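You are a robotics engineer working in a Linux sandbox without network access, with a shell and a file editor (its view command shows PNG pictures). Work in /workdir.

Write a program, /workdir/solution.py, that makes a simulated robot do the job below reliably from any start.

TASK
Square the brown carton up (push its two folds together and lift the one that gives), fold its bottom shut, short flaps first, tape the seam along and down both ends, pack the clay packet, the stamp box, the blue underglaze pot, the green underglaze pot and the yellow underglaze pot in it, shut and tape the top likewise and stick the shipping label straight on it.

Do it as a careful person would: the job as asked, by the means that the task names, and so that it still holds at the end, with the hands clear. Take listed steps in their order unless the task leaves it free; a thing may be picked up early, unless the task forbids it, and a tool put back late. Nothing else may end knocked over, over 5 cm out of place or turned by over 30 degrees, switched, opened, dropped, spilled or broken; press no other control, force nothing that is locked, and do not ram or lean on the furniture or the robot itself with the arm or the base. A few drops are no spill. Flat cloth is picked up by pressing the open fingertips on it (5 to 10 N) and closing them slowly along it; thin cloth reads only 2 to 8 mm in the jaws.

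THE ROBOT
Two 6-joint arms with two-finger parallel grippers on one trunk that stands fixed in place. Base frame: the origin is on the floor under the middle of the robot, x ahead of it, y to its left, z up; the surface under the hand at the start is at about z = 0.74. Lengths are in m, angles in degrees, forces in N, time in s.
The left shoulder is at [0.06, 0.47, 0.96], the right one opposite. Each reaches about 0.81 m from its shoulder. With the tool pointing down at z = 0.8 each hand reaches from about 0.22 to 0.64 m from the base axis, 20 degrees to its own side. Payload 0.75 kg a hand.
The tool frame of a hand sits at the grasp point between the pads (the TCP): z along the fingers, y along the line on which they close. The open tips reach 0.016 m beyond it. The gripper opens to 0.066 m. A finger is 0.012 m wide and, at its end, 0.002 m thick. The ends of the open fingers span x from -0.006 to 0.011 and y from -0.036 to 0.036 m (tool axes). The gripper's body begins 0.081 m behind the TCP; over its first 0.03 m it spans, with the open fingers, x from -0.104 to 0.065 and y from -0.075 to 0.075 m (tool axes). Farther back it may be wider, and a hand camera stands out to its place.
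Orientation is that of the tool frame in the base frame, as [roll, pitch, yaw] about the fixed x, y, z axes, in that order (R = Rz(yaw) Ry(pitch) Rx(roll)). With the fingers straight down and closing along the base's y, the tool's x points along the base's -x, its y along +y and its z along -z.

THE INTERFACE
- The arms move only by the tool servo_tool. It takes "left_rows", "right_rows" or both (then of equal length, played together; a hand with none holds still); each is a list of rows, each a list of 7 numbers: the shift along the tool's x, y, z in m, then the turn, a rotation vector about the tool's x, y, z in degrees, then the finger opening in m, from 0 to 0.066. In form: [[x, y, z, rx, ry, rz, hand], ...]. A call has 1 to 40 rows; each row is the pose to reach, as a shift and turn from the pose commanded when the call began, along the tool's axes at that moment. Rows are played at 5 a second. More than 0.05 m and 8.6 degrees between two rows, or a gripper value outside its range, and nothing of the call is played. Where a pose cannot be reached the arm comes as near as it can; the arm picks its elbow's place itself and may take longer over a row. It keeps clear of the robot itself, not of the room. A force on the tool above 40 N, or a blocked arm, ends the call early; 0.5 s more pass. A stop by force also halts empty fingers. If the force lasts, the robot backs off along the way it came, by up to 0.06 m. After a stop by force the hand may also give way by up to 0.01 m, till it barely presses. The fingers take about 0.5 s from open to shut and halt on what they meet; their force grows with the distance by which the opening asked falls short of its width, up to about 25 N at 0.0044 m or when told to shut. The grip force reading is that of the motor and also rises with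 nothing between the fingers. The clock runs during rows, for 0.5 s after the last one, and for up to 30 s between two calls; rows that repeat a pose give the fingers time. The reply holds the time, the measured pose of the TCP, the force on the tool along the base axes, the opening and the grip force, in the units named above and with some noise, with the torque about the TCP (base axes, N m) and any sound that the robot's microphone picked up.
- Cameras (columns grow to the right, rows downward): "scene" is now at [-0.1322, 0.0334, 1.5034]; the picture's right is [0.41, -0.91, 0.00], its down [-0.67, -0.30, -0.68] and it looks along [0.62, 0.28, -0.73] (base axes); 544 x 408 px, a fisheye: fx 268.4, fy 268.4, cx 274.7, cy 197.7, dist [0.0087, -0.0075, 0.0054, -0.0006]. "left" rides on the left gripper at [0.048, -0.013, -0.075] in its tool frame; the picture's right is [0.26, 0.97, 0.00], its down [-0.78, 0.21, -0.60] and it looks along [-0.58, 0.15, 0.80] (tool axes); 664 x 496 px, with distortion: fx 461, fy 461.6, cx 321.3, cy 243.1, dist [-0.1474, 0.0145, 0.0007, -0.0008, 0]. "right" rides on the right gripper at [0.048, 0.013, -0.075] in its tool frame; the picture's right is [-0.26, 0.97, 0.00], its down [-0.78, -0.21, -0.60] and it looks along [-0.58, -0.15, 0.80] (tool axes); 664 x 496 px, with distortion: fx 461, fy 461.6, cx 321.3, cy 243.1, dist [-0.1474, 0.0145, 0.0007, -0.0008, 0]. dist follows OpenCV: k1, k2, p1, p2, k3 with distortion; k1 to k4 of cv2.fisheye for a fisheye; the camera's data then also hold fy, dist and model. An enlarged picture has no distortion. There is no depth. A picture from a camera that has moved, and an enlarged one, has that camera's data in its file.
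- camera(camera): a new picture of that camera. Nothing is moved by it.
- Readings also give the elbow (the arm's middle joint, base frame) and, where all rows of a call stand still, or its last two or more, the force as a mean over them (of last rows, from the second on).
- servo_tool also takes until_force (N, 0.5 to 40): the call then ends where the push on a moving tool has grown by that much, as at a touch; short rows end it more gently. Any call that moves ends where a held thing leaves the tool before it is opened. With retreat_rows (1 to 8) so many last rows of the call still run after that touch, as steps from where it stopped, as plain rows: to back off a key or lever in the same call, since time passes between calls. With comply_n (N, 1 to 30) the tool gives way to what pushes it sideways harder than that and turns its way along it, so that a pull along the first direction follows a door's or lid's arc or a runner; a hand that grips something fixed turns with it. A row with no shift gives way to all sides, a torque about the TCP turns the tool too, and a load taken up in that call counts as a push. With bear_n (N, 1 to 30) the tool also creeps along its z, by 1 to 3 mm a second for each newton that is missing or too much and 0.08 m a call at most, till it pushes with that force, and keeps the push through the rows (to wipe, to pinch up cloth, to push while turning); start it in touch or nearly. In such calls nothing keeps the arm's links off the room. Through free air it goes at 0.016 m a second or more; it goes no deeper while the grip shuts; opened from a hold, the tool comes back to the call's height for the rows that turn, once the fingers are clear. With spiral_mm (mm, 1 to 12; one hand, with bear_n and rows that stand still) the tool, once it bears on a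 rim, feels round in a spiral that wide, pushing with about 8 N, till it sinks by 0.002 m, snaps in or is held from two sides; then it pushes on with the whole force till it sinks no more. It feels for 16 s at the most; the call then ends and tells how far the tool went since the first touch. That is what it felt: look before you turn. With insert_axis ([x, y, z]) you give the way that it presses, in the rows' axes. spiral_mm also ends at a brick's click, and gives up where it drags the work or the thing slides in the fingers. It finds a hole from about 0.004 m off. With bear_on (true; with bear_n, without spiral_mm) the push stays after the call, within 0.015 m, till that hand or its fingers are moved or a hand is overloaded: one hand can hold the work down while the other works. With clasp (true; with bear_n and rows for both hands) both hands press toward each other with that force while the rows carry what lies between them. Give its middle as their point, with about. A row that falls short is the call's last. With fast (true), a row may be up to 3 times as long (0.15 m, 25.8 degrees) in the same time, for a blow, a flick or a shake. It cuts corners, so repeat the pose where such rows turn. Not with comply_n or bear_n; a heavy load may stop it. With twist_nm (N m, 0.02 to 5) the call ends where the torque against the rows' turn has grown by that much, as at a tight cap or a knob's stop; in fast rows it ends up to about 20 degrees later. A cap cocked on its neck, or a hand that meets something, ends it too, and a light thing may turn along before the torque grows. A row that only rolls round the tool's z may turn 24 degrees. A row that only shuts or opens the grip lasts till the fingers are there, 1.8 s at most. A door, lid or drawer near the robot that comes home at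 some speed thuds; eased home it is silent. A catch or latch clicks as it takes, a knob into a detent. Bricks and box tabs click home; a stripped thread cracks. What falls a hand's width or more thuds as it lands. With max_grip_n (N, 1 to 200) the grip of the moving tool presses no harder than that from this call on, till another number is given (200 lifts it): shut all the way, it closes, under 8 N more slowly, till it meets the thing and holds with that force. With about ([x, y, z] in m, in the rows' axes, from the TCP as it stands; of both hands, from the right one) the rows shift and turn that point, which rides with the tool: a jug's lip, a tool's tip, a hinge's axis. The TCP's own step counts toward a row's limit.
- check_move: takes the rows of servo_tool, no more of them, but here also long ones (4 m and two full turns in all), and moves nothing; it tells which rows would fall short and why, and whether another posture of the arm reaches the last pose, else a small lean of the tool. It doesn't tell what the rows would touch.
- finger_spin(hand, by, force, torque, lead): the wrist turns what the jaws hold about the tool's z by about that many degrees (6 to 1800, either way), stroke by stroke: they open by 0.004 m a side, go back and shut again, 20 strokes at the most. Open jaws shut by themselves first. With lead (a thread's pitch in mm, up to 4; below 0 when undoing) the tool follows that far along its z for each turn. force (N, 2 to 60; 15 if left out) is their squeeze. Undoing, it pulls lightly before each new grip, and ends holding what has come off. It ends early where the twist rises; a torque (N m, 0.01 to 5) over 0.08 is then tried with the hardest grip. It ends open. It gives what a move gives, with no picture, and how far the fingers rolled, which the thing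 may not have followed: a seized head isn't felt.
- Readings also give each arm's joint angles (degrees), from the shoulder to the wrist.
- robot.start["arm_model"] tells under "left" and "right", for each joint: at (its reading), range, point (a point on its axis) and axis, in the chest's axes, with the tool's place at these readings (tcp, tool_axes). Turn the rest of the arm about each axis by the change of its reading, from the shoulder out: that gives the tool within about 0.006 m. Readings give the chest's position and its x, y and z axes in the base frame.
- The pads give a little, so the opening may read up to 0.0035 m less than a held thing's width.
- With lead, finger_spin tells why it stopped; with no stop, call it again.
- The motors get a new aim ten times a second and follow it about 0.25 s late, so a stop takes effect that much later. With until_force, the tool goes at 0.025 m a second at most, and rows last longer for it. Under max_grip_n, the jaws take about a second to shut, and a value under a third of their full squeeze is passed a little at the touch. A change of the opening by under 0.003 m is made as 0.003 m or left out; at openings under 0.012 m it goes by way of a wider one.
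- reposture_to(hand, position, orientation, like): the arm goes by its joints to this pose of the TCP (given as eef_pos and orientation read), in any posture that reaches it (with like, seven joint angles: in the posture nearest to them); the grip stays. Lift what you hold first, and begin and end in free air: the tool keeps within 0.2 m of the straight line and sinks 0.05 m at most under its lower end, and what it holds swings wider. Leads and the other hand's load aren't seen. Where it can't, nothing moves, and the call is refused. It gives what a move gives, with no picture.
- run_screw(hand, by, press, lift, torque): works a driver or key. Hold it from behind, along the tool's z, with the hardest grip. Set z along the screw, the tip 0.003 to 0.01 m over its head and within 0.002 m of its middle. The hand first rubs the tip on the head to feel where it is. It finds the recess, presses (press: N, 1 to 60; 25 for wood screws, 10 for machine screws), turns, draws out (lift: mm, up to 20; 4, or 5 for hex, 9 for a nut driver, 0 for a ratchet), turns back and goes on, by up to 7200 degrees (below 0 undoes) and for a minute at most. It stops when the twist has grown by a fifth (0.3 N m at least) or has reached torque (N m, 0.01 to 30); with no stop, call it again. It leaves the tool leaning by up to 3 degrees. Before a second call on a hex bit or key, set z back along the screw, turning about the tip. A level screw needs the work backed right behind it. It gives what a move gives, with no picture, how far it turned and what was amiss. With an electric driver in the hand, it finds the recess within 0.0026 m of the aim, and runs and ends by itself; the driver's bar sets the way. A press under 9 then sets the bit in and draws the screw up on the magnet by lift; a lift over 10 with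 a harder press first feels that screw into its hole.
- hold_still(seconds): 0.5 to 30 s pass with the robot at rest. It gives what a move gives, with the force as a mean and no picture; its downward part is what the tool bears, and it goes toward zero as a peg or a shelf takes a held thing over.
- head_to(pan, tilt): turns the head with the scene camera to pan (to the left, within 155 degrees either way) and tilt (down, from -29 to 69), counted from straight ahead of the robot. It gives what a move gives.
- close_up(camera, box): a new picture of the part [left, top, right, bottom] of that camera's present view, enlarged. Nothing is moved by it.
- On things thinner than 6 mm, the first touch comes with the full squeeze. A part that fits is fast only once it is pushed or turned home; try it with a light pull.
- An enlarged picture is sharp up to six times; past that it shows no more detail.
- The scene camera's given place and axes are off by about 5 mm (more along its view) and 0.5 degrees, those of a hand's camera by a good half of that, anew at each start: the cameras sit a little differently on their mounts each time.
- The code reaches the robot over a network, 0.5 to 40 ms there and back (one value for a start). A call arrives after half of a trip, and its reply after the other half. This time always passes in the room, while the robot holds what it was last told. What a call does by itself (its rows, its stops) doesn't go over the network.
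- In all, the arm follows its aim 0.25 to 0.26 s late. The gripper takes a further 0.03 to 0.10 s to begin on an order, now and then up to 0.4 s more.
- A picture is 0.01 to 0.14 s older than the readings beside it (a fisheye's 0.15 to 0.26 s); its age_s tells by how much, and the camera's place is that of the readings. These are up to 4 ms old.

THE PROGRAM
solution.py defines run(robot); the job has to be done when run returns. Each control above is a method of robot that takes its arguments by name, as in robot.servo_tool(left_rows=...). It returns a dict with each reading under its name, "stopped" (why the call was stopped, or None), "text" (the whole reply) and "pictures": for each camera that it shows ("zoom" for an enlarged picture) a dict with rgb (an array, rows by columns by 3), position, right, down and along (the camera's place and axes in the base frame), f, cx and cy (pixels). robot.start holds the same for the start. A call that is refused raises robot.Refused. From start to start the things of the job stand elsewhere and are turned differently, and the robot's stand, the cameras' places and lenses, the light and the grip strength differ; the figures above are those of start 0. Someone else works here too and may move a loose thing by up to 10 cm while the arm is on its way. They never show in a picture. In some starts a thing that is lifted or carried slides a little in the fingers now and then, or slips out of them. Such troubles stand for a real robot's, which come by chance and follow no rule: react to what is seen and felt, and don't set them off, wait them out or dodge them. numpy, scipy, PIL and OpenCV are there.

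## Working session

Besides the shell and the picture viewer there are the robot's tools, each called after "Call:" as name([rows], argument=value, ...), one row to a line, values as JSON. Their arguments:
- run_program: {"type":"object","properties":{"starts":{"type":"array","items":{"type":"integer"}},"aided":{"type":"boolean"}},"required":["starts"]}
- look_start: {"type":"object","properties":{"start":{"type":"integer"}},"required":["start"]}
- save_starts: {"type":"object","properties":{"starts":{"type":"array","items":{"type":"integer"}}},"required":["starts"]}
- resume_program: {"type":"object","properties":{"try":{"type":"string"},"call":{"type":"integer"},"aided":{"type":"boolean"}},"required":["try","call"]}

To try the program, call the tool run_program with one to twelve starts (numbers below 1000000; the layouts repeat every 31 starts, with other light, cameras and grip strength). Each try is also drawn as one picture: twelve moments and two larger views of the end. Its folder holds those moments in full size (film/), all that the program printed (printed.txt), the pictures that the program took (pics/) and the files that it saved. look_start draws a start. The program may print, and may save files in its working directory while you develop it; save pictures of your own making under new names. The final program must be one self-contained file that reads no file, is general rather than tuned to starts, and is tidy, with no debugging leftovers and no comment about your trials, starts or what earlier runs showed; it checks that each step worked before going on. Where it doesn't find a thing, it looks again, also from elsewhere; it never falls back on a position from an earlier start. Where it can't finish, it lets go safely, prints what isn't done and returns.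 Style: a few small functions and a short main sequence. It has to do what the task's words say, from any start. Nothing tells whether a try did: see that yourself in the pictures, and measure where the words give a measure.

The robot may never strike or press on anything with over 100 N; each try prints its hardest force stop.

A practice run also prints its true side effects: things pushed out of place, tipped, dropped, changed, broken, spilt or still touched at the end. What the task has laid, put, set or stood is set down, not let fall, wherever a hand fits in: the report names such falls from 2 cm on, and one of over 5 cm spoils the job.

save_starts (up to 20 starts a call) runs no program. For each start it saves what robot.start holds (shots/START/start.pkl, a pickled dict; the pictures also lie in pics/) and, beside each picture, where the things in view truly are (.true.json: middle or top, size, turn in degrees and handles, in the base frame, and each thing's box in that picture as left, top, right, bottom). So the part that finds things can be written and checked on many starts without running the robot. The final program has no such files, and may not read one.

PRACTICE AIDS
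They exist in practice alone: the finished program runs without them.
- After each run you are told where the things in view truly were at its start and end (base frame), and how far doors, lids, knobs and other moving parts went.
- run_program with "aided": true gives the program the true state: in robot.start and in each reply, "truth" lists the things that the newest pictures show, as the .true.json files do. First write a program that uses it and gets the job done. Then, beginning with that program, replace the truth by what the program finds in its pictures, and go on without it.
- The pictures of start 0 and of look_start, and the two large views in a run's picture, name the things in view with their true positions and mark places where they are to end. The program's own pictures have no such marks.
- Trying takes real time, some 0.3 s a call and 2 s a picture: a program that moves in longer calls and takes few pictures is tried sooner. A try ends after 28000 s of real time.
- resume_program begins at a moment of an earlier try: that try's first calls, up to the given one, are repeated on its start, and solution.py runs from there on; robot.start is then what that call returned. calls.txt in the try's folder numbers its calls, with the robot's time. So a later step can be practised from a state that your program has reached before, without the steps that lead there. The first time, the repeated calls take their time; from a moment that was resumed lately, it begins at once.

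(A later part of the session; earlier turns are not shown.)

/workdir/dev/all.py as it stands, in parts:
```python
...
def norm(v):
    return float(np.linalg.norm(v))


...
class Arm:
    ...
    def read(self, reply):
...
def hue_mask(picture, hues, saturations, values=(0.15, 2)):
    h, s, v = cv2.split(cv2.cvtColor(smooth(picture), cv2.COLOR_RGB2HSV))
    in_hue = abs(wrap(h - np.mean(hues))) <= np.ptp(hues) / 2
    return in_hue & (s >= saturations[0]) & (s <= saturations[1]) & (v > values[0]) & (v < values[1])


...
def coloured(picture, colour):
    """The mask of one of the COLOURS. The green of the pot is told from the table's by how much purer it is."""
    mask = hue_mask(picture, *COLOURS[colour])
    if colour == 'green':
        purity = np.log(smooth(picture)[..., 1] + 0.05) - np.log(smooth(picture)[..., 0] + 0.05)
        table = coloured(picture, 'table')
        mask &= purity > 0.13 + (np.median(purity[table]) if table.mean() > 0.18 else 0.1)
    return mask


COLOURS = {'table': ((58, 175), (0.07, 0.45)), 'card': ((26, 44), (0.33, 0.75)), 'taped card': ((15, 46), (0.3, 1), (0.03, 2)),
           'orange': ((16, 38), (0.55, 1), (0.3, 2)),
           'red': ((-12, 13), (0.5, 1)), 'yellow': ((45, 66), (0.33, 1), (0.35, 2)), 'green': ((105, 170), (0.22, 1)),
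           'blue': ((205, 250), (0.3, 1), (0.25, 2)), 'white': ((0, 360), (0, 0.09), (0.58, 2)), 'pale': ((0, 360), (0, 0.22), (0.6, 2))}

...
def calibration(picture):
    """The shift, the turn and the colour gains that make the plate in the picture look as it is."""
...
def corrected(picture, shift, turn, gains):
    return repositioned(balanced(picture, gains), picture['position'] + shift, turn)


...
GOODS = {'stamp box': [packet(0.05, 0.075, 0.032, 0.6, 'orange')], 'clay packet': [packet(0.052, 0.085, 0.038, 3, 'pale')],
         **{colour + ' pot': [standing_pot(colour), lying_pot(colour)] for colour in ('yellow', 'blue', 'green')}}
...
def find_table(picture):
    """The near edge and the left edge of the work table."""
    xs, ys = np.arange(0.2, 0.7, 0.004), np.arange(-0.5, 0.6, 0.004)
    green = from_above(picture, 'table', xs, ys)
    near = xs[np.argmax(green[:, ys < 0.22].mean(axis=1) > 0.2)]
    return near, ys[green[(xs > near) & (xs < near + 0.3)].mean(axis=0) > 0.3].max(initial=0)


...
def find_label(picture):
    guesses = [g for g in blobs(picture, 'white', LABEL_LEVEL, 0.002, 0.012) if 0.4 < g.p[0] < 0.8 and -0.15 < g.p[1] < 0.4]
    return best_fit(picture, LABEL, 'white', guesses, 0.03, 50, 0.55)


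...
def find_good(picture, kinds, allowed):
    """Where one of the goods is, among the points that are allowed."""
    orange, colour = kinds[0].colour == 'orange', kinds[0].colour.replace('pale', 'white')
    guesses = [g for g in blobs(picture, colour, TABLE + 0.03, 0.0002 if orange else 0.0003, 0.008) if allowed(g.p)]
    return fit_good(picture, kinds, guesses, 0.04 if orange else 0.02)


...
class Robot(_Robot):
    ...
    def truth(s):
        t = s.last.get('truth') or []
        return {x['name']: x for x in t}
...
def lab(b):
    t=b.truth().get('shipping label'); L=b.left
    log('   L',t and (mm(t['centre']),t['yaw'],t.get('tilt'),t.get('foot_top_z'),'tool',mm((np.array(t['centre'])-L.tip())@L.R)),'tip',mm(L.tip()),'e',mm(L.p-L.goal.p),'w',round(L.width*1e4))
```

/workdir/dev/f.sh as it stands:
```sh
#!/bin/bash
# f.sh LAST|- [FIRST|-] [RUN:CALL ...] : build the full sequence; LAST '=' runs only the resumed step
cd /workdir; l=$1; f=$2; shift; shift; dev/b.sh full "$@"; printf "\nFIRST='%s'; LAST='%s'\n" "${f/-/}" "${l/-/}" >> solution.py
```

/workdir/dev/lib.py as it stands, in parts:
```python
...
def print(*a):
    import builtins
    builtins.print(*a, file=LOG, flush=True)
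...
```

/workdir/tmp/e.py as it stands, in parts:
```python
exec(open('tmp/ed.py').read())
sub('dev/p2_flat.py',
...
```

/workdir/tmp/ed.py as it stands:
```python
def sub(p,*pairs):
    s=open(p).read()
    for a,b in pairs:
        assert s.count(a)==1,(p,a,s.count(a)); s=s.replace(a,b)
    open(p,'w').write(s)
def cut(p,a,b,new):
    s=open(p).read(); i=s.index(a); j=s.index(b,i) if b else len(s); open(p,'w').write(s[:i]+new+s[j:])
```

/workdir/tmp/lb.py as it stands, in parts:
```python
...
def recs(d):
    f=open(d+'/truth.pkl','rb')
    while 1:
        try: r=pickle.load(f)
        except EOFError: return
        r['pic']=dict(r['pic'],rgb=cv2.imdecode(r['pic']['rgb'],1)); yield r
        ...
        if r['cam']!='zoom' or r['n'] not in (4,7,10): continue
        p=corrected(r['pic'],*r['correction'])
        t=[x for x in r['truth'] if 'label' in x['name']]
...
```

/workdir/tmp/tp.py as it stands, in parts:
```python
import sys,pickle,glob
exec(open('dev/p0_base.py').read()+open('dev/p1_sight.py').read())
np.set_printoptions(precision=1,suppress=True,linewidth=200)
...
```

```bash
cd /workdir; cat dev/p1_true.py dev/p5_items.py dev/p6_label.py dev/p7_main.py
```

```text
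# ---------------------------------------------------------------- checking the arms by their cameras

# Where each hand's camera looks at the goods from, and how it is rolled.
VIEWS = {'left': ((0.25, 0.5, 1.05, 90), (0.4, 0.35, 1.05, 120), (0.35, 0.05, 1.1, 90), (0.25, 0.35, 1.05, -120),
                  (0.25, 0.1, 1.05, -120), (0.4, 0.5, 1.1, -60), (0.6, 0.5, 1.05, -60)),
         'right': ((0.25, -0.2, 1.1, -90), (0.45, -0.3, 1.05, -60), (0.45, -0.15, 1.05, -60), (0.6, -0.25, 1.05, 60),
                   (0.25, 0, 1.05, -150), (0.25, -0.05, 1.05, 90), (0.25, -0.25, 1.05, 120))}
# The usual size of each of an arm's errors.
DOUBT = vec(1.2, 0.4, 0.4, 3, 1.5, 1.5, 0.003, 0.003, 0.003, 0.3, 0.3, 0.3)


def viewpoint(arm, view, target):
    place, mount, along = vec(*view[:3]), vec(0.048, -0.013 * arm.sign, -0.075), vec(-0.58, 0.15 * arm.sign, 0.8)
    R = frame(target - place, x=Z) @ rot(Z, view[3]) @ frame(along, x=X).T
    return Way(place - R @ mount, R, OPEN, ZERO)


def top_of(good):
    return level(good.p, TABLE + good.kind.height)


def pixel_of(picture, good, span):
    seen = fit_good(picture, [good.kind], [good], span, good.kind)
    return project(picture, top_of(seen))[0] if seen else vec(np.nan, np.nan)


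def likeliest_errors(arm, shots, goods, pixels):
    """The errors with which the goods come to lie at these pixels of the shots, and how many of them then do."""
    def misses(v):
        tops = [top_of(good) + level(shift) * 0.0015 for good, shift in zip(goods, v[12:].reshape(-1, 2))]
        return np.array([project(arm.camera(*shot, v[:12] * DOUBT), tops) for shot in shots]) - pixels

    v = np.zeros(12 + 2 * len(goods))
    for loss in ('soft_l1', 'cauchy'):
        v = least_squares(lambda v: np.r_[np.nan_to_num(misses(v)).ravel(), v * 0.7], v, loss=loss, f_scale=1.5).x
    return v[:12] * DOUBT, np.sum(np.linalg.norm(misses(v), axis=-1) < 2)


def learn_errors(bot, arm, goods):
    """Look at the goods from many sides, and find the errors that make these pictures agree with the head's."""
    shots, errors = [], np.zeros(12)
    for view in VIEWS[arm.side]:
        bot.swing({arm: viewpoint(arm, view, np.mean([top_of(good) for good in goods], axis=0))}, 0.22)
        shots.append((bot.picture(arm), arm.q))
    bot.rest(arm)
    for span in (0.07, 0.03, 0.015, 0.008):
        pixels = np.array([[pixel_of(arm.camera(*shot, errors), good, span) for good in goods] for shot in shots])
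        errors, agreeing = likeliest_errors(arm, shots, goods, pixels)
    log(bot.n, 'errors', arm.side, errors[:6].round(1), mm(errors[6:9]), agreeing, 'of', np.isfinite(pixels[..., 0]).sum())
    if agreeing >= 21:
        arm.errors = errors


def true_up(bot, bench):
    for arm in bot.arms * 3:
        if not arm.errors.any():
            bench.see_goods()
            learn_errors(bot, arm, list(bench.goods.values()))


# ---------------------------------------------------------------- the goods

CARRY_HEIGHT, PARKED = TABLE + 0.14, 0.345

# The way of each just over the carton's floor (along the seam, across it); it pushes the one before to the end wall.
# The flat goods lie at the ends, so that the short flaps have room to fold in.
PACKING = {'clay packet': [(-0.042, 0.014)],
           'stamp box': [(0.03, 0.016), (-0.029, 0.016), (0.05, 0.016)],
           'blue pot': [(-0.014, 0.016), (0.033, 0.016), (0.025, 0.049)],
           'green pot': [(-0.016, 0.005), (-0.033, 0.014), (-0.027, 0.032)],
           'yellow pot': [(0.018, 0)]}

# Points on the outside of the open hand (tool axes): the fingers, the rail and the two cameras.
HAND_POINTS = np.array([(x, y * side, z) for side in (1, -1) for x, y, z in (
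    (0, 0.036, 0.016), (0, 0.046, -0.012), (0, 0.056, -0.04), (0.02, 0.075, -0.07), (-0.02, 0.075, -0.07),
    (0.065, 0.025, -0.063), (-0.104, 0.025, -0.096))])

# How a hand takes a good: its closing line turned from the good's width, its lean about that line, and its roll.
Grasp = namedtuple('Grasp', 'arm twist lean roll')


def grasp_way(grasp, good, grip=None):
    toward = azimuth(good.p - grasp.arm.shoulder)
    closing = heading(toward + 90 + wrap(good.yaw + grasp.twist - toward - 90, 180))
    R = rot(closing, grasp.lean) @ rot(np.cross(Z, closing), grasp.roll) @ frame(-Z, closing)
    return Way(level(good.p, TABLE + good.kind.grasp), R, grip)


def within_reach(arm, way):
    return arm.reaches(way) and arm.reaches(way._replace(p=level(way.p, CARRY_HEIGHT)))


def choose_grasp(bench, name, arms):
    """The most upright grasp that is within reach and keeps clear of the neighbours."""
    good, blocks, pot = bench.goods[name], bench.blocks(name), is_round(bench.goods[name].kind)

    def awkwardness(g):
        return abs(g.lean) + 3 * abs(g.roll) + (0 if pot else 1.5 * abs(g.twist)) + 35 * arms.index(g.arm)

    options = product(arms, range(-90, 90, 15) if pot else range(-16, 17, 8), range(-40, 41, 5), [0] if pot else range(-16, 17, 4))
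    best, lowest = None, np.inf
    for grasp in sorted(map(Grasp._make, options), key=awkwardness):
        if awkwardness(grasp) > lowest:
            break
        way = grasp_way(grasp, good)
        if within_reach(grasp.arm, way):
            crowding = max(0, 0.012 - clearance(way.p + HAND_POINTS @ way.R.T, blocks))
            cost = awkwardness(grasp) + 3000 * crowding + 2 * abs(way.R[0, 1])
            if cost < lowest:
                best, lowest = grasp, cost
    if best is None:
        raise Failure(f'the {name} is out of reach')
    return best


def travel(bot, arm, way, height):
    """Up to that height, and on it to over way."""
    if arm.goal.p[2] < height - 0.005:
        bot.fly({arm: arm.touch(level(arm.goal.p, height) + arm.goal.R @ Z * TIP, arm.goal.R)})
    bot.swing({arm: way._replace(p=level(way.p, height))})


def holds(arm, kind):
    return -0.008 < arm.width - kind.width < 0.005


def look_closely(bot, arm, way, name, good, height):
    travel(bot, arm, way, height)
    bot.fly({arm: Way(way.p - way.R @ vec(-0.012, 0, 0.04) + Z * abs(way.R[2, 0]) * 0.03)})
    seen = fit_good(bot.picture(arm), GOODS[name], [good], 0.02, good.kind)
    log('   seen', name, seen and (mm(seen.p - good.p), round(seen.yaw - good.yaw), round(seen.score, 2), seen.kind.height))
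    return seen


def lift(bot, arm, way, kind, height):
    """Close the jaws at way. True if they come up with a thing of that kind."""
    bot.fly({arm: way._replace(p=way.p - way.R @ Z * 0.04)}, 0.1)
    if not bot.gets_through({arm: way}, 0.06, until_force=22) or norm(arm.p - way.p) > 0.012:
        log('   off', arm)
        return False
    arm.trim(0.5)
    bot.move({arm: [Way(grip=0)] * 6}, max_grip_n=18)
    log('   grip', arm.width)
    if not holds(arm, kind):
        return False
    arm.hold(kind.weight, ZERO, ZERO)
    drawn = way.p - way.R @ Z * 0.04
    bot.move({arm: [Way(drawn), Way(level(drawn, height))]}, 0.12)
    return holds(arm, kind)


def let_go(bot, arm, opening, height):
    arm.hold(0, ZERO, ZERO)
    bot.move({arm: [Way(grip=opening)] * 3}, max_grip_n=200)
    bot.fly({arm: arm.touch(level(arm.goal.p, height) + arm.goal.R @ Z * TIP, arm.goal.R, None, ZERO)}, 0.12)


def pick(bot, bench, name, arms, height):
    """The grasp, and how far the hand found the good from where the head's camera sees it."""
    for attempt in range(8):
        good, grasp = bench.goods[name], choose_grasp(bench, name, arms)
        arm, way = grasp.arm, grasp_way(grasp, good, OPEN)
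        seen = look_closely(bot, arm, way, name, good, height) or (attempt > 1 and good)
        if seen and (seen.kind is not good.kind or norm(seen.p - good.p) > 0.016):
            bench.goods[name] = seen
        elif seen and lift(bot, arm, Way(level(seen.p, way.p[2]), rot(Z, seen.yaw - good.yaw) @ way.R), good.kind, height):
            return grasp, seen.p - good.p
        else:
            let_go(bot, arm, OPEN, height)
            bot.rest(arm)
            bench.see_good(name)
    raise Failure(f'the {name} cannot be picked up')


def set_down(bot, arm, kind, point, height):
    for _ in range(3):
        if bot.gets_through({arm: Way(point - Z * 0.002)}, 0.04, until_force=14) or arm.p[2] < point[2] + 0.013:
            break
    log('   down', arm)
    let_go(bot, arm, kind.width + 0.008, height)


def look_for_dropped(bot, bench, name):
    for arm in bot.arms:
        if arm.weight:
            bench.goods[name] = bench.goods[name]._replace(p=level(arm.p, TABLE))
            let_go(bot, arm, OPEN, max(arm.p[2], TOP_UP + 0.12))
            bot.rest(arm)
    bench.see_good(name)


def parking_spots(bench):
    """Along the near edge, to the left of where the carton will be handled."""
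    for y in (0.54, 0.45, 0.36, 0.63):
        near = max(0.275, bench.near + (0.035 if y < bench.left + 0.04 else -0.08))
        yield from (vec(x, y, TABLE) for x in np.arange(near, bench.near + 0.25, 0.01))


def handover_spots(bench):
    """Beside the flat carton, the nearest to the left arm first."""
    spots = [vec(x, y, TABLE) for x in np.arange(bench.near + 0.05, 0.56, 0.02) for y in np.arange(-0.14, 0.16, 0.02)]
    flat = Block(bench.flat.p, bench.flat.yaw, 0.38, 0.26, 0.01)
    return sorted((p for p in spots if clearance(p, [flat]) > 0.05), key=lambda p: norm(p - bench.bot.left.shoulder))


def choose_spot(bench, name, grasp, held):
    """A free spot, and the waypoint that stands the good on it."""
    arm, kind, blocks = grasp.arm, bench.goods[name].kind, bench.blocks(name)
    room = np.array([(x * 0.053, y * (kind.length / 2 + 0.015), 0.01) for x, y in product(np.linspace(-1, 1, 7), repeat=2)])
    upright = rot(held[:, 1] * (1, 1, 0), grasp.lean) @ frame(-Z, held[:, 1])
    parking = product((90, -90, 0, 180), parking_spots(bench)) if arm.sign > 0 else []
    nearer = ((azimuth(held[:, 1]) + turn, spot) for spot in handover_spots(bench) for turn in (0, 20, -20, 40, -40))
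    for yaw, spot in chain(parking, nearer):
        way = Way(level(spot, TABLE + kind.grasp), rot(Z, yaw - azimuth(held[:, 1])) @ upright)
        if within_reach(arm, way) and clearance(spot + room @ rot(Z, -yaw), blocks) > 0:
            return Good(spot, yaw, 1, kind), way
    raise Failure(f'there is no room for the {name}')


def shift(bot, bench, name):
    """Carry one of the goods to a parking spot, or with the right hand to where the left one reaches it."""
    grasp, _ = pick(bot, bench, name, bot.arms, CARRY_HEIGHT)
    arm = grasp.arm
    good, way = choose_spot(bench, name, grasp, arm.goal.R)
    travel(bot, arm, way, CARRY_HEIGHT)
    bot.fly({arm: Way(way.p + Z * 0.02)}, 0.1)
    set_down(bot, arm, good.kind, way.p, CARRY_HEIGHT)
    bench.goods[name] = good
    if good.p[1] < PARKED:
        bot.rest(arm)
        bench.see_good(name)


def clear_the_table(bot, bench):
    """Stand the goods aside, the nearest to the left arm first."""
    for _ in range(12):
        waiting = [name for name, good in bench.goods.items() if good.p[1] < PARKED]
        if not waiting:
            return
        name = min(waiting, key=lambda name: norm(bench.goods[name].p - bot.left.shoulder))
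        try:
            shift(bot, bench, name)
        except Dropped:
            look_for_dropped(bot, bench, name)
        except Blocked:
            bot.back_off(*bot.arms)
            bench.see_good(name)
    raise Failure('the goods cannot be stood aside')


def reach_in(bot, path):
    """Lower the left hand's load at the first point, if it can, and take it along path; higher, if it catches."""
    left = bot.left
    if not bot.gets_through({left: Way(path[0] + Z * 0.07)}, 0.12):
        return False
    left.trim()
    if not bot.gets_through({left: Way(path[0] + Z * 0.013)}, 0.05) or left.p[2] > path[0][2] + 0.025:
        log('   on top', left)
        return False
    for up in (0.02, 0.028):
        bot.gets_through({left: [Way(point + Z * up) for point in path for _ in range(3)]}, 0.05)
        log('   in', left)
        if norm((left.p - path[-1])[:2]) < 0.014:
            break
    return True


def pack(bot, bench, name):
    left, height = bot.left, TOP_UP + 0.12
    bench.see_good(name)
    _, offset = pick(bot, bench, name, [left], height)
    kind = bench.goods[name].kind
    for aside in ((0, 0), (0.012, -0.008), (-0.012, -0.008)):
        box = bench.see_box(LAID_OUT, -50, free=())
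        path = [level(box.top + offset * 0.8 + box.t * t + box.s * s, TABLE + 0.01 + kind.grasp) for t, s in PACKING[name]]
        path[0] += box.t * aside[0] + box.s * aside[1]
        travel(bot, left, Way(path[0], frame(-Z, x=-box.s)), height)
        if reach_in(bot, path):
            return set_down(bot, left, kind, path[-1], height)
    if left.p[2] > TOP_UP - 0.02:
        raise Failure(f'the {name} does not go into the carton')
    bot.move({left: Way(left.p)})
    let_go(bot, left, kind.width + 0.008, height)


def pack_all(bot, bench):
    """The left hand packs, while the right one holds the carton by a flap."""
    for name, _ in product(PACKING, range(4)):
        try:
            if name in bench.goods:
                pack(bot, bench, name)
                del bench.goods[name]
        except Dropped:
            if clearance(level(bot.left.p, TABLE), [Block(bench.box.top, azimuth(bench.box.t), LENGTH, WIDTH, HEIGHT)]) < -0.01:
                let_go(bot, bot.left, bench.goods.pop(name).kind.width, TOP_UP + 0.12)
            else:
                look_for_dropped(bot, bench, name)
        except Blocked:
            bot.back_off(bot.left)
    if bench.goods:
        raise Failure('the goods keep slipping')
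    let_go_of_short_flaps(bot, [bot.right], bench.box, 50)


# ---------------------------------------------------------------- the label

# In the label's axes, whose x points away from the hand: where it is pinched, and its corner as it hangs.
PINCH, HELD_CORNER = vec(-0.046, 0, 0), vec(-0.01, -0.038, 0.006)
# How far beside the seam its middle belongs.
LABEL_OFFSET = 0.028
# The sag of its corner makes the hanging label look turned by up to so many degrees.
SAG_TWIST = 12
# The joint angles near which the left hand lies level.
LEVEL_POSTURE = vec(30, 40, 100, -30, -35, -50)


def at_label(point, yaw, grip=None):
    """The left fingertips at point, on the near end of a label that points along yaw."""
    return at_tip(point, rot(Z, yaw) @ rot(Y, 31) @ frame(heading(-42), x=heading(48)), grip)


def take_label(bot, label):
    """Lift and pinch the end that overhangs the feeder; jaws that stay apart have the feeder between them."""
    left, point, back = bot.left, level(label.p, LABEL_LEVEL) + rot(Z, label.yaw) @ PINCH, -heading(label.yaw - 42)
    bot.swing({left: at_label(point + back * 0.04 + Z * 0.13, label.yaw, 0.03)}, near=LEVEL_POSTURE)
    bot.fly({left: at_label(point + back * 0.04 + Z * 0.008, label.yaw)}, 0.1)
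    for _ in range(4):
        bot.move({left: [at_label(point + sloped(heading(label.yaw), -75) * up, label.yaw, grip) for up, grip in
                         ((0.002, 0.03), (0.006, 0.02), (0.01, 0.012), (0.013, 0.012), *[(0.013, 0)] * 4)]}, 0.04)
        bot.zoom(point, .1); lab(bot)
        if left.width < 0.003:
            break
        bot.move({left: [Way(grip=0.03)] * 3})
        point = point - heading(label.yaw) * 0.005
    shifts = [Z * up - heading(label.yaw) * back for up, back in ((0.04, 0.01), (0.15, 0.03))]
    bot.move({left: [at_label(point + shift, label.yaw) for shift in shifts]}, 0.05)
    lab(bot)


def aim_label(bot, middle, yaw):
    """Hold the label over middle. The place and the yaw to aim at, to have it there; None if the hand is empty."""
    aim = Place(middle, yaw)
    for _ in range(2):
        hover = rot(Z, yaw) @ vec(-0.01, 0, 0.1)
        bot.swing({bot.left: at_label(aim.p + hover, aim.yaw)}, 0.1, LEVEL_POSTURE)
        bot.call('hold_still', seconds=1)
        corner = middle + hover + rot(Z, yaw) @ HELD_CORNER
        seen = find_held_label(bot.zoom(corner, 0.1), corner, yaw)
        lab(bot); log('   label', seen and (mm((seen.p - corner) @ rot(Z, yaw)), round(seen.yaw - yaw, 1), round(seen.score, 2)))
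        if not seen:
            return None
        across, twist = heading(yaw + 90), seen.yaw - yaw
        aim = Place(aim.p - across * (across @ (seen.p - corner)), aim.yaw - twist * (abs(twist) > SAG_TWIST))
    return aim


def lay_label(bot, box, middle, aim):
    """Let the free end touch first, draw the held end back and down, and leave the label under the right hand."""
    left, right = bot.arms

    def held(along, up, grip=None):
        return at_label(aim.p + box.t * along + Z * up, aim.yaw, grip)

    def dab(along, up=0.0):
        return right.touch(middle + box.t * along + Z * up, frame(sloped(box.t, 70), y=box.s), 0.042, -Z * 7 * (up == 0))

    bot.move({left: [held(0.012, 0.065), held(0.028, 0.045), held(0.04, 0.022), held(0.046, 0.008)]}, 0.03)
    bot.zoom(middle, .13); lab(bot)
    bot.swing({right: dab(-0.02, 0.08)})
    bot.fly({right: dab(-0.02, 0.02)})
    bot.move({right: [dab(-0.02, 0.001), dab(-0.02)]}, 0.04)
    bot.move({left: [held(0.046, 0.012, 0.014)] * 3})
    bot.move({left: held(0.08, 0.014)}, 0.03)
    bot.fly({left: held(0.11, 0.12)})
    bot.zoom(middle, .13); lab(bot)
    last = -0.02
    for along in (0.002, 0.024, 0.046, -0.044):
        step = [dab(last, 0.001), dab(last, 0.018), dab(along, 0.018), dab(along, 0.001)]
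        bot.move({right: step + [dab(along)] * 2}, 0.05)
        last = along
    bot.move({right: [dab(last, 0.001), dab(last, 0.06)]})


def stick_label(bot, bench):
    """Lay the label lengthwise on the far half of the top, as the instruction sheet shows it."""
    for _ in range(4):
        box = bench.see_box(90, 90)
        middle, yaw = box.top + Z * BOARD + box.s * LABEL_OFFSET, azimuth(-box.t)
        take_label(bot, bench.see_label())
        aim = aim_label(bot, middle, yaw)
        if aim:
            lay_label(bot, box, middle, aim)
            return check_label(bot, bench.see_box(90, 90))
    raise Failure('the label cannot be picked up')


def check_label(bot, box):
    guess = Place(box.top + box.s * LABEL_OFFSET, azimuth(-box.t))
    shape = outline(oblong(0.114, 0.076, box.top[2] + BOARD), 10)
    label = bot.find('label on the carton', lambda picture: best_fit(paper(picture), shape, 'white', [guess], 0.04, 25, 0.55), box.top, 0.16)
    lab(bot); log('   stuck', mm((label.p - box.top) @ np.column_stack([box.t, box.s])), round(label.yaw - guess.yaw, 1), round(label.score, 2))
    if abs(label.yaw - guess.yaw) > 10:
        raise Failure('the label is not straight')


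# ---------------------------------------------------------------- the job

STEPS = (('check the arms by their cameras', true_up),
         ('make room on the table', clear_the_table),
         ('square the carton up', open_carton),
         ('stand it bottom up', stand_up),
         ('spread the long bottom flaps', spread_bottom),
         ('fold the short bottom flaps', shut_short_flaps),
         ('shut and tape the bottom', seal),
         ('turn the carton over', turn_over),
         ('bend the top flaps out', flare),
         ('pack the goods', pack_all),
         ('raise the top flaps', bring_back),
         ('fold the short top flaps', shut_short_flaps),
         ('shut and tape the top', seal),
         ('stick the label on', stick_label))


def persist(bot, bench, step):
    """Do a step. Where an arm meets something or a thing is lost from sight, back off, look and begin anew."""
    for _ in range(2):
        with suppress(Blocked, Unseen):
            return step(bot, bench)
        log('BLOCKED', bot.n)
        bot.back_off(*bot.arms)
        bench.see_carton()
    return step(bot, bench)


def run(robot):
    bot, to_do = Robot(robot), list(STEPS)
    try:
        bench = Bench(bot)
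        for _, step in STEPS:
            persist(bot, bench, step)
            del to_do[0]
    except Exception as trouble:
        print(f'Stopped: {trouble}. Not done: {"; ".join(name for name, _ in to_do)}.')
        with suppress(Failure, robot.Refused):
            bot.back_off(*bot.arms)
```

```bash
cd /workdir; cp dev/all.py tmp/all_old.py; python3 - <<'E'
exec(open('tmp/ed.py').read())
sub('dev/p1_sight.py',
('''    """The mask of one of the COLOURS. The green of the pot is told from the table's by how much purer it is."""
    mask = hue_mask(picture, *COLOURS[colour])
''','''    """The mask of one of the COLOURS. White may be tinted by the light, and the pot's green is purer than the table's."""
    mask = hue_mask(picture, *COLOURS[colour])
    if colour == 'white':
        mask |= coloured(picture, 'cool white') | coloured(picture, 'warm white')
'''),
("""'yellow': ((45, 66), (0.33, 1), (0.35, 2))""","""'yellow': ((44, 72), (0.33, 1), (0.35, 2))"""),
("""'pale': ((0, 360), (0, 0.22), (0.6, 2))}""","""'pale': ((0, 360), (0, 0.22), (0.6, 2)),
           'cool white': ((180, 300), (0, 0.2), (0.58, 2)), 'warm white': ((-60, 60), (0, 0.12), (0.58, 2))}"""))
E
dev/f.sh - - >/dev/null; cat > tmp/rg.py <<'E'
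import sys,pickle,glob,cv2,os,numpy as np
sys.path[:0]=['dev','tmp']; import all as N, all_old as O
from all import *
from lb import recs
from multiprocessing import Pool
def one(d):
    out=[]; k=0
    try:
      for r in recs(d):
        if r['n']>12: break
        if r['cam']=='scene' and k==0: scene=corrected(r['pic'],*calibration(r['pic'])); near,left=find_table(scene)
        if r['cam']!='zoom' or not r['truth']: continue
        k+=1; p=corrected(r['pic'],*r['correction']); T={x['name']:x for x in r['truth']}
        if r['n']==4 and 'shipping label' in T:
            c=np.array(T['shipping label']['centre']); e=[M.find_label(p) for M in(O,N)]
            out.append(('label',*[x and (round(norm((x.p-c)[:2])*1000,1),round(x.score,2)) for x in e]))
        if r['n']==7 and k==4:
          for nm,full in(('clay packet','clay packet'),('yellow pot','yellow underglaze pot')):
            c=np.array(T[full]['centre']); lab=np.array(T['shipping label']['centre'])
            al=lambda q:0.2<q[0]<near+.43 and -.35<q[1]<left and norm((q-lab)[:2])>.07
            e=[M.find_good(p,M.GOODS[nm][:1],al) for M in(O,N)]
            out.append((nm,*[x and (round(norm((x.p-c)[:2])*1000,1),round(x.score,2)) for x in e]))
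    except Exception as ex: out.append(('err',repr(ex),None))
    return d,out
D=[d for d in glob.glob('runs/1[0-9][0-9]_start*') if os.path.exists(d+'/truth.pkl')]
res=Pool(2).map(one,D); import collections; A=collections.defaultdict(list)
for d,out in res:
    for k,a,b in out:
        if k=='err' or not a or not b or abs(a[0]-b[0])>1 or b[0]>6: print(d,k,a,b)
        elif k!='err': A[k].append(a+b)
for k,v in A.items(): print(k,len(v),np.mean(v,0).round(2),np.min(v,0),np.max(v,0))
E
time python3 tmp/rg.py
```

```text
runs/142_start130 label None (1.1, np.float64(0.74))
runs/142_start133 label None (2.4, np.float64(0.74))
label 48 [1.6  0.74 1.56 0.75] [0.1  0.69 0.3  0.72] [4.   0.77 4.   0.77]
clay packet 48 [1.52 0.65 1.53 0.65] [0.4  0.58 0.4  0.58] [3.5  0.69 3.5  0.69]
yellow pot 48 [1.46 0.77 1.39 0.77] [0.2  0.56 0.3  0.57] [3.9  0.82 3.9  0.82]
real	0m25.778s
user	0m41.775s
sys	0m4.292s
```

Call:
run_program(starts=[130,133,1040,1089,1099,1030,1021,1105,1094,1010,1102,1060], aided=true)

```text
start 130: the program ran to its end; ended at 1509 s after 753 calls; force stops 0; side effects: none; picture: runs/149_start130/film.png
truly, at the start (base frame, m): brown carton middle [0.409, -0.134, 0.742], turned -70.0 degrees; clay packet middle [0.486, 0.181, 0.759], turned -129.0 degrees; brown carton inside top [0.362, -0.15, 0.818], turned -70.0 degrees; stamp box middle [0.43, 0.047, 0.756], turned -86.0 degrees; blue underglaze pot middle [0.298, 0.126, 0.763], turned 48.0 degrees; green underglaze pot middle [0.39, 0.123, 0.763], turned -71.0 degrees; yellow underglaze pot middle [0.332, 0.046, 0.763], turned 60.0 degrees; shipping label middle [0.587, 0.101, 0.815], turned -87.0 degrees; brown carton left bottom flap middle [0.312, -0.131,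 0.748], turned to 0.0 degrees (shut 90.0, open 0.0); brown carton front bottom flap middle [0.32, -0.165, 0.742], turned to 0.0 degrees (shut 90.0, open 0.0); brown carton left wall middle [0.397, -0.101, 0.748], turned to 2.0 degrees (shut 90.0, open 0.0); brown carton back bottom flap middle [0.371, -0.306, 0.751], turned to 0.0 degrees (shut 90.0, open 0.0); brown carton left top flap middle [0.481, -0.07, 0.748], turned to 0.0 degrees (shut 90.0, open 0.0); brown carton back wall middle [0.459, -0.275, 0.751], turned to 178.0 degrees (shut 90.0, open 0.0); brown carton front top flap middle [0.497, -0.102, 0.742], turned to 0.0 degrees (shut 90.0, open 0.0); brown carton back top flap middle [0.547, -0.243, 0.751], turned to 0.0 degrees (shut 90.0, open 0.0)
truly, at the end (base frame, m): brown carton middle [0.436, -0.044, 0.797], turned -41.0 degrees; yellow underglaze pot middle [0.377, -0.09, 0.768], turned 114.0 degrees; shipping label middle [0.587, 0.101, 0.815], turned -87.0 degrees; middle mould piece middle [0.435, 0.564, 0.779], turned -98.0 degrees; middle mould piece middle [0.5, 0.479, 0.779], turned -85.0 degrees; red wedge middle [0.425, 0.686, 0.797], turned -90.0 degrees; red tape gun middle [0.491, -0.49, 0.769], turned 13.0 degrees; pressure block middle [0.545, 0.565, 0.775], turned -86.0 degrees; brown carton back top flap middle [0.364, -0.134, 0.853], turned to 90.3 degrees (shut 90.0, open 0.0); brown carton right top flap middle [0.443, -0.153, 0.848], turned to 91.7 degrees (shut 90.0, open 0.0); brown carton back wall middle [0.339, -0.163, 0.797], turned to 91.8 degrees (shut 90.0, open 0.0); slip funnel middle [0.425, 0.737, 0.769], turned -90.0 degrees; brown carton right wall middle [0.472, -0.177, 0.797], turned to 88.2 degrees (shut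 90.0, open 0.0)
truly, parts that move: brown carton left bottom flap turns from 90 (shut) to 0 (open) degrees: 0 at the start, -1.9 to 154.3 on the way, 89.7 at the end; brown carton front bottom flap turns from 90 (shut) to 0 (open) degrees: 0 at the start, -32.2 to 90.8 on the way, 90 at the end; brown carton left wall turns from 90 (shut) to 0 (open) degrees: 2 at the start, 2 to 135 on the way, 88.2 at the end; brown carton back bottom flap turns from 90 (shut) to 0 (open) degrees: 0 at the start, -31.6 to 90.6 on the way, 90.1 at the end; brown carton left top flap turns from 90 (shut) to 0 (open) degrees: 0 at the start, -84.6 to 156.2 on the way, 94 at the end; brown carton back wall turns from 90 (shut) to 0 (open) degrees: 178 at the start, 45 to 178 on the way, 91.8 at the end; brown carton front top flap turns from 90 (shut) to 0 (open) degrees: 0 at the start, -125.3 to 90.5 on the way, 90.5 at the end; brown carton back top flap turns from 90 (shut) to 0 (open) degrees: 0 at the start, -30.8 to 90.7 on the way, 90.3 at the end

start 133: the program ran to its end; ended at 1174 s after 574 calls; force stops 0; side effects: none; picture: runs/149_start133/film.png
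truly, at the start (base frame, m): brown carton middle [0.363, -0.195, 0.742], turned -86.0 degrees; clay packet middle [0.446, 0.2, 0.759], turned 29.0 degrees; brown carton inside top [0.314, -0.198, 0.818], turned -86.0 degrees; stamp box middle [0.42, -0.003, 0.756], turned 84.0 degrees; blue underglaze pot middle [0.304, 0.158, 0.763], turned 99.0 degrees; green underglaze pot middle [0.534, -0.096, 0.763], turned 158.0 degrees; yellow underglaze pot middle [0.318, 0.009, 0.763], turned -107.0 degrees; shipping label middle [0.624, 0.099, 0.815], turned -82.0 degrees; brown carton left wall middle [0.361, -0.16, 0.748], turned to 2.0 degrees (shut 90.0, open 0.0); brown carton left bottom flap middle [0.271, -0.166, 0.748], turned to 0.0 degrees (shut 90.0, open 0.0); brown carton front bottom flap middle [0.27, -0.201, 0.742], turned to 0.0 degrees (shut 90.0, open 0.0); brown carton left top flap middle [0.451, -0.154, 0.748], turned to 0.0 degrees (shut 90.0, open 0.0); brown carton back wall middle [0.373, -0.344, 0.751], turned to 178.0 degrees (shut 90.0, open 0.0); brown carton front top flap middle [0.457, -0.188, 0.742], turned to 0.0 degrees (shut 90.0, open 0.0); brown carton back bottom flap middle [0.28, -0.35, 0.751], turned to 0.0 degrees (shut 90.0, open 0.0); brown carton back top flap middle [0.467, -0.338, 0.751], turned to 0.0 degrees (shut 90.0, open 0.0)
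truly, at the end (base frame, m): brown carton middle [0.427, -0.037, 0.797], turned -43.0 degrees; yellow underglaze pot middle [0.368, -0.076, 0.768], turned -63.0 degrees; shipping label middle [0.396, -0.074, 0.855], turned -133.0 degrees; middle mould piece middle [0.435, 0.563, 0.779], turned -98.0 degrees; middle mould piece middle [0.5, 0.478, 0.779], turned -85.0 degrees; red wedge middle [0.425, 0.686, 0.797], turned -90.0 degrees; red tape gun middle [0.476, -0.522, 0.769], turned 11.0 degrees; pressure block middle [0.545, 0.565, 0.775], turned -86.0 degrees; brown carton back top flap middle [0.352, -0.124, 0.853], turned to 90.3 degrees (shut 90.0, open 0.0); brown carton right top flap middle [0.43, -0.145, 0.848], turned to 92.0 degrees (shut 90.0, open 0.0); slip funnel middle [0.425, 0.737, 0.769], turned -90.0 degrees; brown carton back wall middle [0.326, -0.152, 0.797], turned to 91.6 degrees (shut 90.0, open 0.0); brown carton right wall middle [0.459, -0.17, 0.797], turned to 88.4 degrees (shut 90.0, open 0.0)
truly, parts that move: brown carton left wall turns from 90 (shut) to 0 (open) degrees: 2 at the start, 2 to 135 on the way, 88.4 at the end; brown carton left bottom flap turns from 90 (shut) to 0 (open) degrees: 0 at the start, -2.2 to 154.8 on the way, 89.7 at the end; brown carton front bottom flap turns from 90 (shut) to 0 (open) degrees: 0 at the start, -33.2 to 90.8 on the way, 90 at the end; brown carton left top flap turns from 90 (shut) to 0 (open) degrees: 0 at the start, -84.5 to 156.3 on the way, 94.7 at the end; brown carton back wall turns from 90 (shut) to 0 (open) degrees: 178 at the start, 45 to 178 on the way, 91.6 at the end; brown carton front top flap turns from 90 (shut) to 0 (open) degrees: 0 at the start, -123.7 to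 90.6 on the way, 90.5 at the end; brown carton back bottom flap turns from 90 (shut) to 0 (open) degrees: 0 at the start, -33.1 to 90.7 on the way, 90 at the end; brown carton back top flap turns from 90 (shut) to 0 (open) degrees: 0 at the start, -31.4 to 90.7 on the way, 90.3 at the end

start 1040: the program ran to its end; ended at 1167 s after 555 calls; force stops 0; side effects: none; picture: runs/149_start1040/film.png
truly, at the start (base frame, m): brown carton middle [0.391, -0.22, 0.742], turned -6.0 degrees; clay packet middle [0.441, 0.175, 0.759], turned -16.0 degrees; brown carton inside top [0.386, -0.269, 0.818], turned -6.0 degrees; stamp box middle [0.529, -0.044, 0.756], turned 66.0 degrees; blue underglaze pot middle [0.357, 0.107, 0.763], turned -150.0 degrees; green underglaze pot middle [0.403, 0.012, 0.763], turned 137.0 degrees; yellow underglaze pot middle [0.298, -0.005, 0.763], turned 21.0 degrees; shipping label middle [0.595, 0.135, 0.815], turned -84.0 degrees; brown carton left top flap middle [0.366, -0.127, 0.748], turned to 0.0 degrees (shut 90.0, open 0.0); brown carton front top flap middle [0.401, -0.127, 0.742], turned to 0.0 degrees (shut 90.0, open 0.0); brown carton left wall middle [0.356, -0.216, 0.748], turned to 2.0 degrees (shut 90.0, open 0.0); label feeder middle [0.621, 0.137, 0.777], turned -84.0 degrees; brown carton left bottom flap middle [0.347, -0.306, 0.748], turned to 0.0 degrees (shut 90.0, open 0.0); brown carton front bottom flap middle [0.381, -0.313, 0.742], turned to 0.0 degrees (shut 90.0, open 0.0); brown carton back top flap middle [0.55, -0.143, 0.751], turned to 0.0 degrees (shut 90.0, open 0.0); brown carton back wall middle [0.54, -0.236, 0.751], turned to 178.0 degrees (shut 90.0, open 0.0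)
truly, at the end (base frame, m): brown carton middle [0.433, -0.043, 0.797], turned -41.0 degrees; yellow underglaze pot middle [0.377, -0.087, 0.766], turned 76.0 degrees; shipping label middle [0.412, -0.083, 0.855], turned -132.0 degrees; middle mould piece middle [0.435, 0.563, 0.779], turned -98.0 degrees; middle mould piece middle [0.5, 0.478, 0.779], turned -85.0 degrees; red tape gun middle [0.451, -0.552, 0.769], turned 15.0 degrees; red wedge middle [0.425, 0.686, 0.797], turned -90.0 degrees; pressure block middle [0.545, 0.565, 0.775], turned -86.0 degrees; brown carton back top flap middle [0.362, -0.134, 0.853], turned to 90.3 degrees (shut 90.0, open 0.0); brown carton right top flap middle [0.44, -0.152, 0.849], turned to 90.8 degrees (shut 90.0, open 0.0); brown carton back wall middle [0.337, -0.163, 0.797], turned to 92.6 degrees (shut 90.0, open 0.0); slip funnel middle [0.425, 0.737, 0.769], turned -90.0 degrees; brown carton right wall middle [0.469, -0.176, 0.797], turned to 87.4 degrees (shut 90.0, open 0.0)
truly, parts that move: brown carton left top flap turns from 90 (shut) to 0 (open) degrees: 0 at the start, -84.4 to 156.5 on the way, 94.3 at the end; brown carton front top flap turns from 90 (shut) to 0 (open) degrees: 0 at the start, -123.9 to 90.4 on the way, 90.4 at the end; brown carton left wall turns from 90 (shut) to 0 (open) degrees: 2 at the start, 2 to 135 on the way, 87.4 at the end; brown carton left bottom flap turns from 90 (shut) to 0 (open) degrees: 0 at the start, -3 to 155.6 on the way, 89.7 at the end; brown carton front bottom flap turns from 90 (shut) to 0 (open) degrees: 0 at the start, -32 to 90.5 on the way, 90 at the end; brown carton back top flap turns from 90 (shut) to 0 (open) degrees: 0 at the start, -32.2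 to 90.5 on the way, 90.3 at the end; brown carton back wall turns from 90 (shut) to 0 (open) degrees: 178 at the start, 45 to 178 on the way, 92.6 at the end; brown carton back bottom flap turns from 90 (shut) to 0 (open) degrees: 0 at the start, -33.6 to 90.5 on the way, 90 at the end

start 1089: the program ran to its end; ended at 1190 s after 579 calls; force stops 0; side effects: none; picture: runs/149_start1089/film.png
truly, at the start (base frame, m): brown carton middle [0.505, -0.113, 0.742], turned -109.0 degrees; clay packet middle [0.492, 0.232, 0.759], turned -147.0 degrees; brown carton inside top [0.458, -0.097, 0.818], turned -109.0 degrees; stamp box middle [0.433, 0.072, 0.756], turned 70.0 degrees; blue underglaze pot middle [0.313, 0.171, 0.763], turned 173.0 degrees; green underglaze pot middle [0.348, 0.104, 0.763], turned 59.0 degrees; yellow underglaze pot middle [0.373, 0.293, 0.763], turned -79.0 degrees; shipping label middle [0.635, 0.142, 0.815], turned -90.0 degrees; brown carton front bottom flap middle [0.416, -0.083, 0.742], turned to 0.0 degrees (shut 90.0, open 0.0); brown carton back bottom flap middle [0.368, -0.225, 0.751], turned to 0.0 degrees (shut 90.0, open 0.0); brown carton left bottom flap middle [0.431, -0.051, 0.748], turned to 0.0 degrees (shut 90.0, open 0.0); brown carton back wall middle [0.457, -0.255, 0.751], turned to 178.0 degrees (shut 90.0, open 0.0); brown carton left wall middle [0.516, -0.08, 0.748], turned to 2.0 degrees (shut 90.0, open 0.0); brown carton left top flap middle [0.602, -0.109, 0.748], turned to 0.0 degrees (shut 90.0, open 0.0); brown carton front top flap middle [0.594, -0.143, 0.742], turned to 0.0 degrees (shut 90.0, open 0.0); brown carton back top flap middle [0.546, -0.285, 0.751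], turned to 0.0 degrees (shut 90.0, open 0.0)
truly, at the end (base frame, m): brown carton middle [0.434, -0.04, 0.797], turned -41.0 degrees; yellow underglaze pot middle [0.374, -0.087, 0.768], turned -29.0 degrees; shipping label middle [0.4, -0.082, 0.855], turned -131.0 degrees; middle mould piece middle [0.485, 0.614, 0.779], turned -98.0 degrees; middle mould piece middle [0.55, 0.529, 0.779], turned -85.0 degrees; red tape gun middle [0.528, -0.491, 0.769], turned 10.0 degrees; brown carton back top flap middle [0.363, -0.131, 0.853], turned to 90.2 degrees (shut 90.0, open 0.0); brown carton right top flap middle [0.441, -0.149, 0.849], turned to 90.6 degrees (shut 90.0, open 0.0); brown carton back wall middle [0.338, -0.16, 0.797], turned to 92.5 degrees (shut 90.0, open 0.0); red wedge middle [0.475, 0.736, 0.797], turned -90.0 degrees; brown carton right wall middle [0.471, -0.173, 0.797], turned to 87.5 degrees (shut 90.0, open 0.0); pressure block middle [0.595, 0.615, 0.775], turned -86.0 degrees
truly, parts that move: brown carton front bottom flap turns from 90 (shut) to 0 (open) degrees: 0 at the start, -31.3 to 90.5 on the way, 90 at the end; brown carton back bottom flap turns from 90 (shut) to 0 (open) degrees: 0 at the start, -34.2 to 90.5 on the way, 90 at the end; brown carton left bottom flap turns from 90 (shut) to 0 (open) degrees: 0 at the start, -2.6 to 154.5 on the way, 89.7 at the end; brown carton back wall turns from 90 (shut) to 0 (open) degrees: 178 at the start, 45 to 178 on the way, 92.5 at the end; brown carton left wall turns from 90 (shut) to 0 (open) degrees: 2 at the start, 2 to 135 on the way, 87.5 at the end; brown carton left top flap turns from 90 (shut) to 0 (open) degrees: 0 at the start, -84.7 to 156 on the way, 93.7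 at the end; brown carton front top flap turns from 90 (shut) to 0 (open) degrees: 0 at the start, -123.1 to 90.4 on the way, 90.4 at the end; brown carton back top flap turns from 90 (shut) to 0 (open) degrees: 0 at the start, -32 to 90.4 on the way, 90.2 at the end

start 1099: the program ran to its end; ended at 1190 s after 577 calls; force stops 0; side effects: none; picture: runs/149_start1099/film.png
truly, at the start (base frame, m): brown carton middle [0.422, -0.146, 0.742], turned -71.0 degrees; clay packet middle [0.309, 0.308, 0.759], turned -48.0 degrees; brown carton inside top [0.375, -0.162, 0.818], turned -71.0 degrees; stamp box middle [0.478, 0.132, 0.756], turned 122.0 degrees; blue underglaze pot middle [0.403, 0.022, 0.763], turned 43.0 degrees; green underglaze pot middle [0.322, 0.137, 0.763], turned 136.0 degrees; yellow underglaze pot middle [0.463, 0.237, 0.763], turned 141.0 degrees; shipping label middle [0.603, 0.167, 0.815], turned -124.0 degrees; brown carton left bottom flap middle [0.326, -0.142, 0.748], turned to 0.0 degrees (shut 90.0, open 0.0); brown carton left wall middle [0.411, -0.113, 0.748], turned to 2.0 degrees (shut 90.0, open 0.0); brown carton front bottom flap middle [0.333, -0.176, 0.742], turned to 0.0 degrees (shut 90.0, open 0.0); brown carton left top flap middle [0.496, -0.084, 0.748], turned to 0.0 degrees (shut 90.0, open 0.0); brown carton front top flap middle [0.511, -0.116, 0.742], turned to 0.0 degrees (shut 90.0, open 0.0); brown carton back bottom flap middle [0.381, -0.318, 0.751], turned to 0.0 degrees (shut 90.0, open 0.0); brown carton back wall middle [0.47, -0.288, 0.751], turned to 178.0 degrees (shut 90.0, open 0.0); brown carton back top flap middle [0.559, -0.258, 0.751], turned to 0.0 degrees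 (shut 90.0, open 0.0)
truly, at the end (base frame, m): brown carton middle [0.431, -0.038, 0.797], turned -38.0 degrees; yellow underglaze pot middle [0.373, -0.086, 0.768], turned -172.0 degrees; shipping label middle [0.402, -0.082, 0.855], turned -129.0 degrees; middle mould piece middle [0.435, 0.613, 0.779], turned -98.0 degrees; red tape gun middle [0.459, -0.494, 0.769], turned 7.0 degrees; middle mould piece middle [0.5, 0.528, 0.779], turned -85.0 degrees; red wedge middle [0.425, 0.736, 0.797], turned -90.0 degrees; brown carton back top flap middle [0.364, -0.132, 0.853], turned to 90.2 degrees (shut 90.0, open 0.0); pressure block middle [0.545, 0.615, 0.775], turned -86.0 degrees; brown carton back wall middle [0.34, -0.162, 0.797], turned to 92.2 degrees (shut 90.0, open 0.0); brown carton right top flap middle [0.443, -0.147, 0.848], turned to 91.1 degrees (shut 90.0, open 0.0); brown carton right wall middle [0.473, -0.17, 0.797], turned to 87.8 degrees (shut 90.0, open 0.0)
truly, parts that move: brown carton left bottom flap turns from 90 (shut) to 0 (open) degrees: 0 at the start, -1.9 to 154.6 on the way, 89.7 at the end; brown carton left wall turns from 90 (shut) to 0 (open) degrees: 2 at the start, 2 to 135 on the way, 87.8 at the end; brown carton front bottom flap turns from 90 (shut) to 0 (open) degrees: 0 at the start, -31.5 to 90.5 on the way, 90 at the end; brown carton left top flap turns from 90 (shut) to 0 (open) degrees: 0 at the start, -84.7 to 156.2 on the way, 94.1 at the end; brown carton front top flap turns from 90 (shut) to 0 (open) degrees: 0 at the start, -124.3 to 90.5 on the way, 90.4 at the end; brown carton back bottom flap turns from 90 (shut) to 0 (open) degrees: 0 at the start, -32.6 to 90.6 on the way, 90 at the end;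 brown carton back wall turns from 90 (shut) to 0 (open) degrees: 178 at the start, 45 to 178 on the way, 92.2 at the end; brown carton back top flap turns from 90 (shut) to 0 (open) degrees: 0 at the start, -32.7 to 90.5 on the way, 90.2 at the end

start 1030: the program ran to its end; ended at 1138 s after 554 calls; force stops 0; side effects: none; picture: runs/149_start1030/film.png
truly, at the start (base frame, m): brown carton middle [0.389, -0.075, 0.742], turned -76.0 degrees; clay packet middle [0.453, 0.282, 0.759], turned 64.0 degrees; brown carton inside top [0.341, -0.086, 0.818], turned -76.0 degrees; stamp box middle [0.468, 0.152, 0.756], turned 127.0 degrees; blue underglaze pot middle [0.366, 0.25, 0.763], turned 90.0 degrees; green underglaze pot middle [0.338, 0.158, 0.763], turned 139.0 degrees; yellow underglaze pot middle [0.325, 0.318, 0.763], turned -26.0 degrees; shipping label middle [0.59, 0.271, 0.815], turned -68.0 degrees; brown carton left bottom flap middle [0.294, -0.061, 0.748], turned to 0.0 degrees (shut 90.0, open 0.0); brown carton front bottom flap middle [0.298, -0.097, 0.742], turned to 0.0 degrees (shut 90.0, open 0.0); brown carton left wall middle [0.381, -0.04, 0.748], turned to 2.0 degrees (shut 90.0, open 0.0); brown carton left top flap middle [0.468, -0.019, 0.748], turned to 0.0 degrees (shut 90.0, open 0.0); brown carton front top flap middle [0.48, -0.053, 0.742], turned to 0.0 degrees (shut 90.0, open 0.0); brown carton back bottom flap middle [0.333, -0.242, 0.751], turned to 0.0 degrees (shut 90.0, open 0.0); brown carton back wall middle [0.424, -0.22, 0.751], turned to 178.0 degrees (shut 90.0, open 0.0); brown carton back top flap middle [0.515, -0.198, 0.751], turned to 0.0 degrees (shut 90.0, open 0.0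)
truly, at the end (base frame, m): brown carton middle [0.433, -0.043, 0.797], turned -39.0 degrees; yellow underglaze pot middle [0.377, -0.085, 0.768], turned 29.0 degrees; shipping label middle [0.411, -0.082, 0.855], turned -130.0 degrees; middle mould piece middle [0.5, 0.578, 0.779], turned -85.0 degrees; red tape gun middle [0.496, -0.425, 0.769], turned -8.0 degrees; middle mould piece middle [0.435, 0.663, 0.779], turned -98.0 degrees; brown carton back top flap middle [0.365, -0.136, 0.853], turned to 90.2 degrees (shut 90.0, open 0.0); brown carton back wall middle [0.341, -0.166, 0.797], turned to 92.5 degrees (shut 90.0, open 0.0); brown carton right top flap middle [0.444, -0.152, 0.849], turned to 90.8 degrees (shut 90.0, open 0.0); pressure block middle [0.545, 0.665, 0.775], turned -86.0 degrees; brown carton right wall middle [0.474, -0.175, 0.797], turned to 87.5 degrees (shut 90.0, open 0.0); red wedge middle [0.425, 0.786, 0.797], turned -90.0 degrees
truly, parts that move: brown carton left bottom flap turns from 90 (shut) to 0 (open) degrees: 0 at the start, -1.5 to 155.5 on the way, 89.7 at the end; brown carton front bottom flap turns from 90 (shut) to 0 (open) degrees: 0 at the start, -32 to 90.5 on the way, 90 at the end; brown carton left wall turns from 90 (shut) to 0 (open) degrees: 2 at the start, 2 to 135 on the way, 87.5 at the end; brown carton left top flap turns from 90 (shut) to 0 (open) degrees: 0 at the start, -85.2 to 156.4 on the way, 94.3 at the end; brown carton front top flap turns from 90 (shut) to 0 (open) degrees: 0 at the start, -124.8 to 90.4 on the way, 90.4 at the end; brown carton back bottom flap turns from 90 (shut) to 0 (open) degrees: 0 at the start, -32.6 to 90.5 on the way, 90 at the end; brown carton back wall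 turns from 90 (shut) to 0 (open) degrees: 178 at the start, 45 to 178 on the way, 92.5 at the end; brown carton back top flap turns from 90 (shut) to 0 (open) degrees: 0 at the start, -32.1 to 90.7 on the way, 90.2 at the end

start 1021: the program ran to its end; ended at 1272 s after 622 calls; force stops 0; side effects: none; picture: runs/149_start1021/film.png
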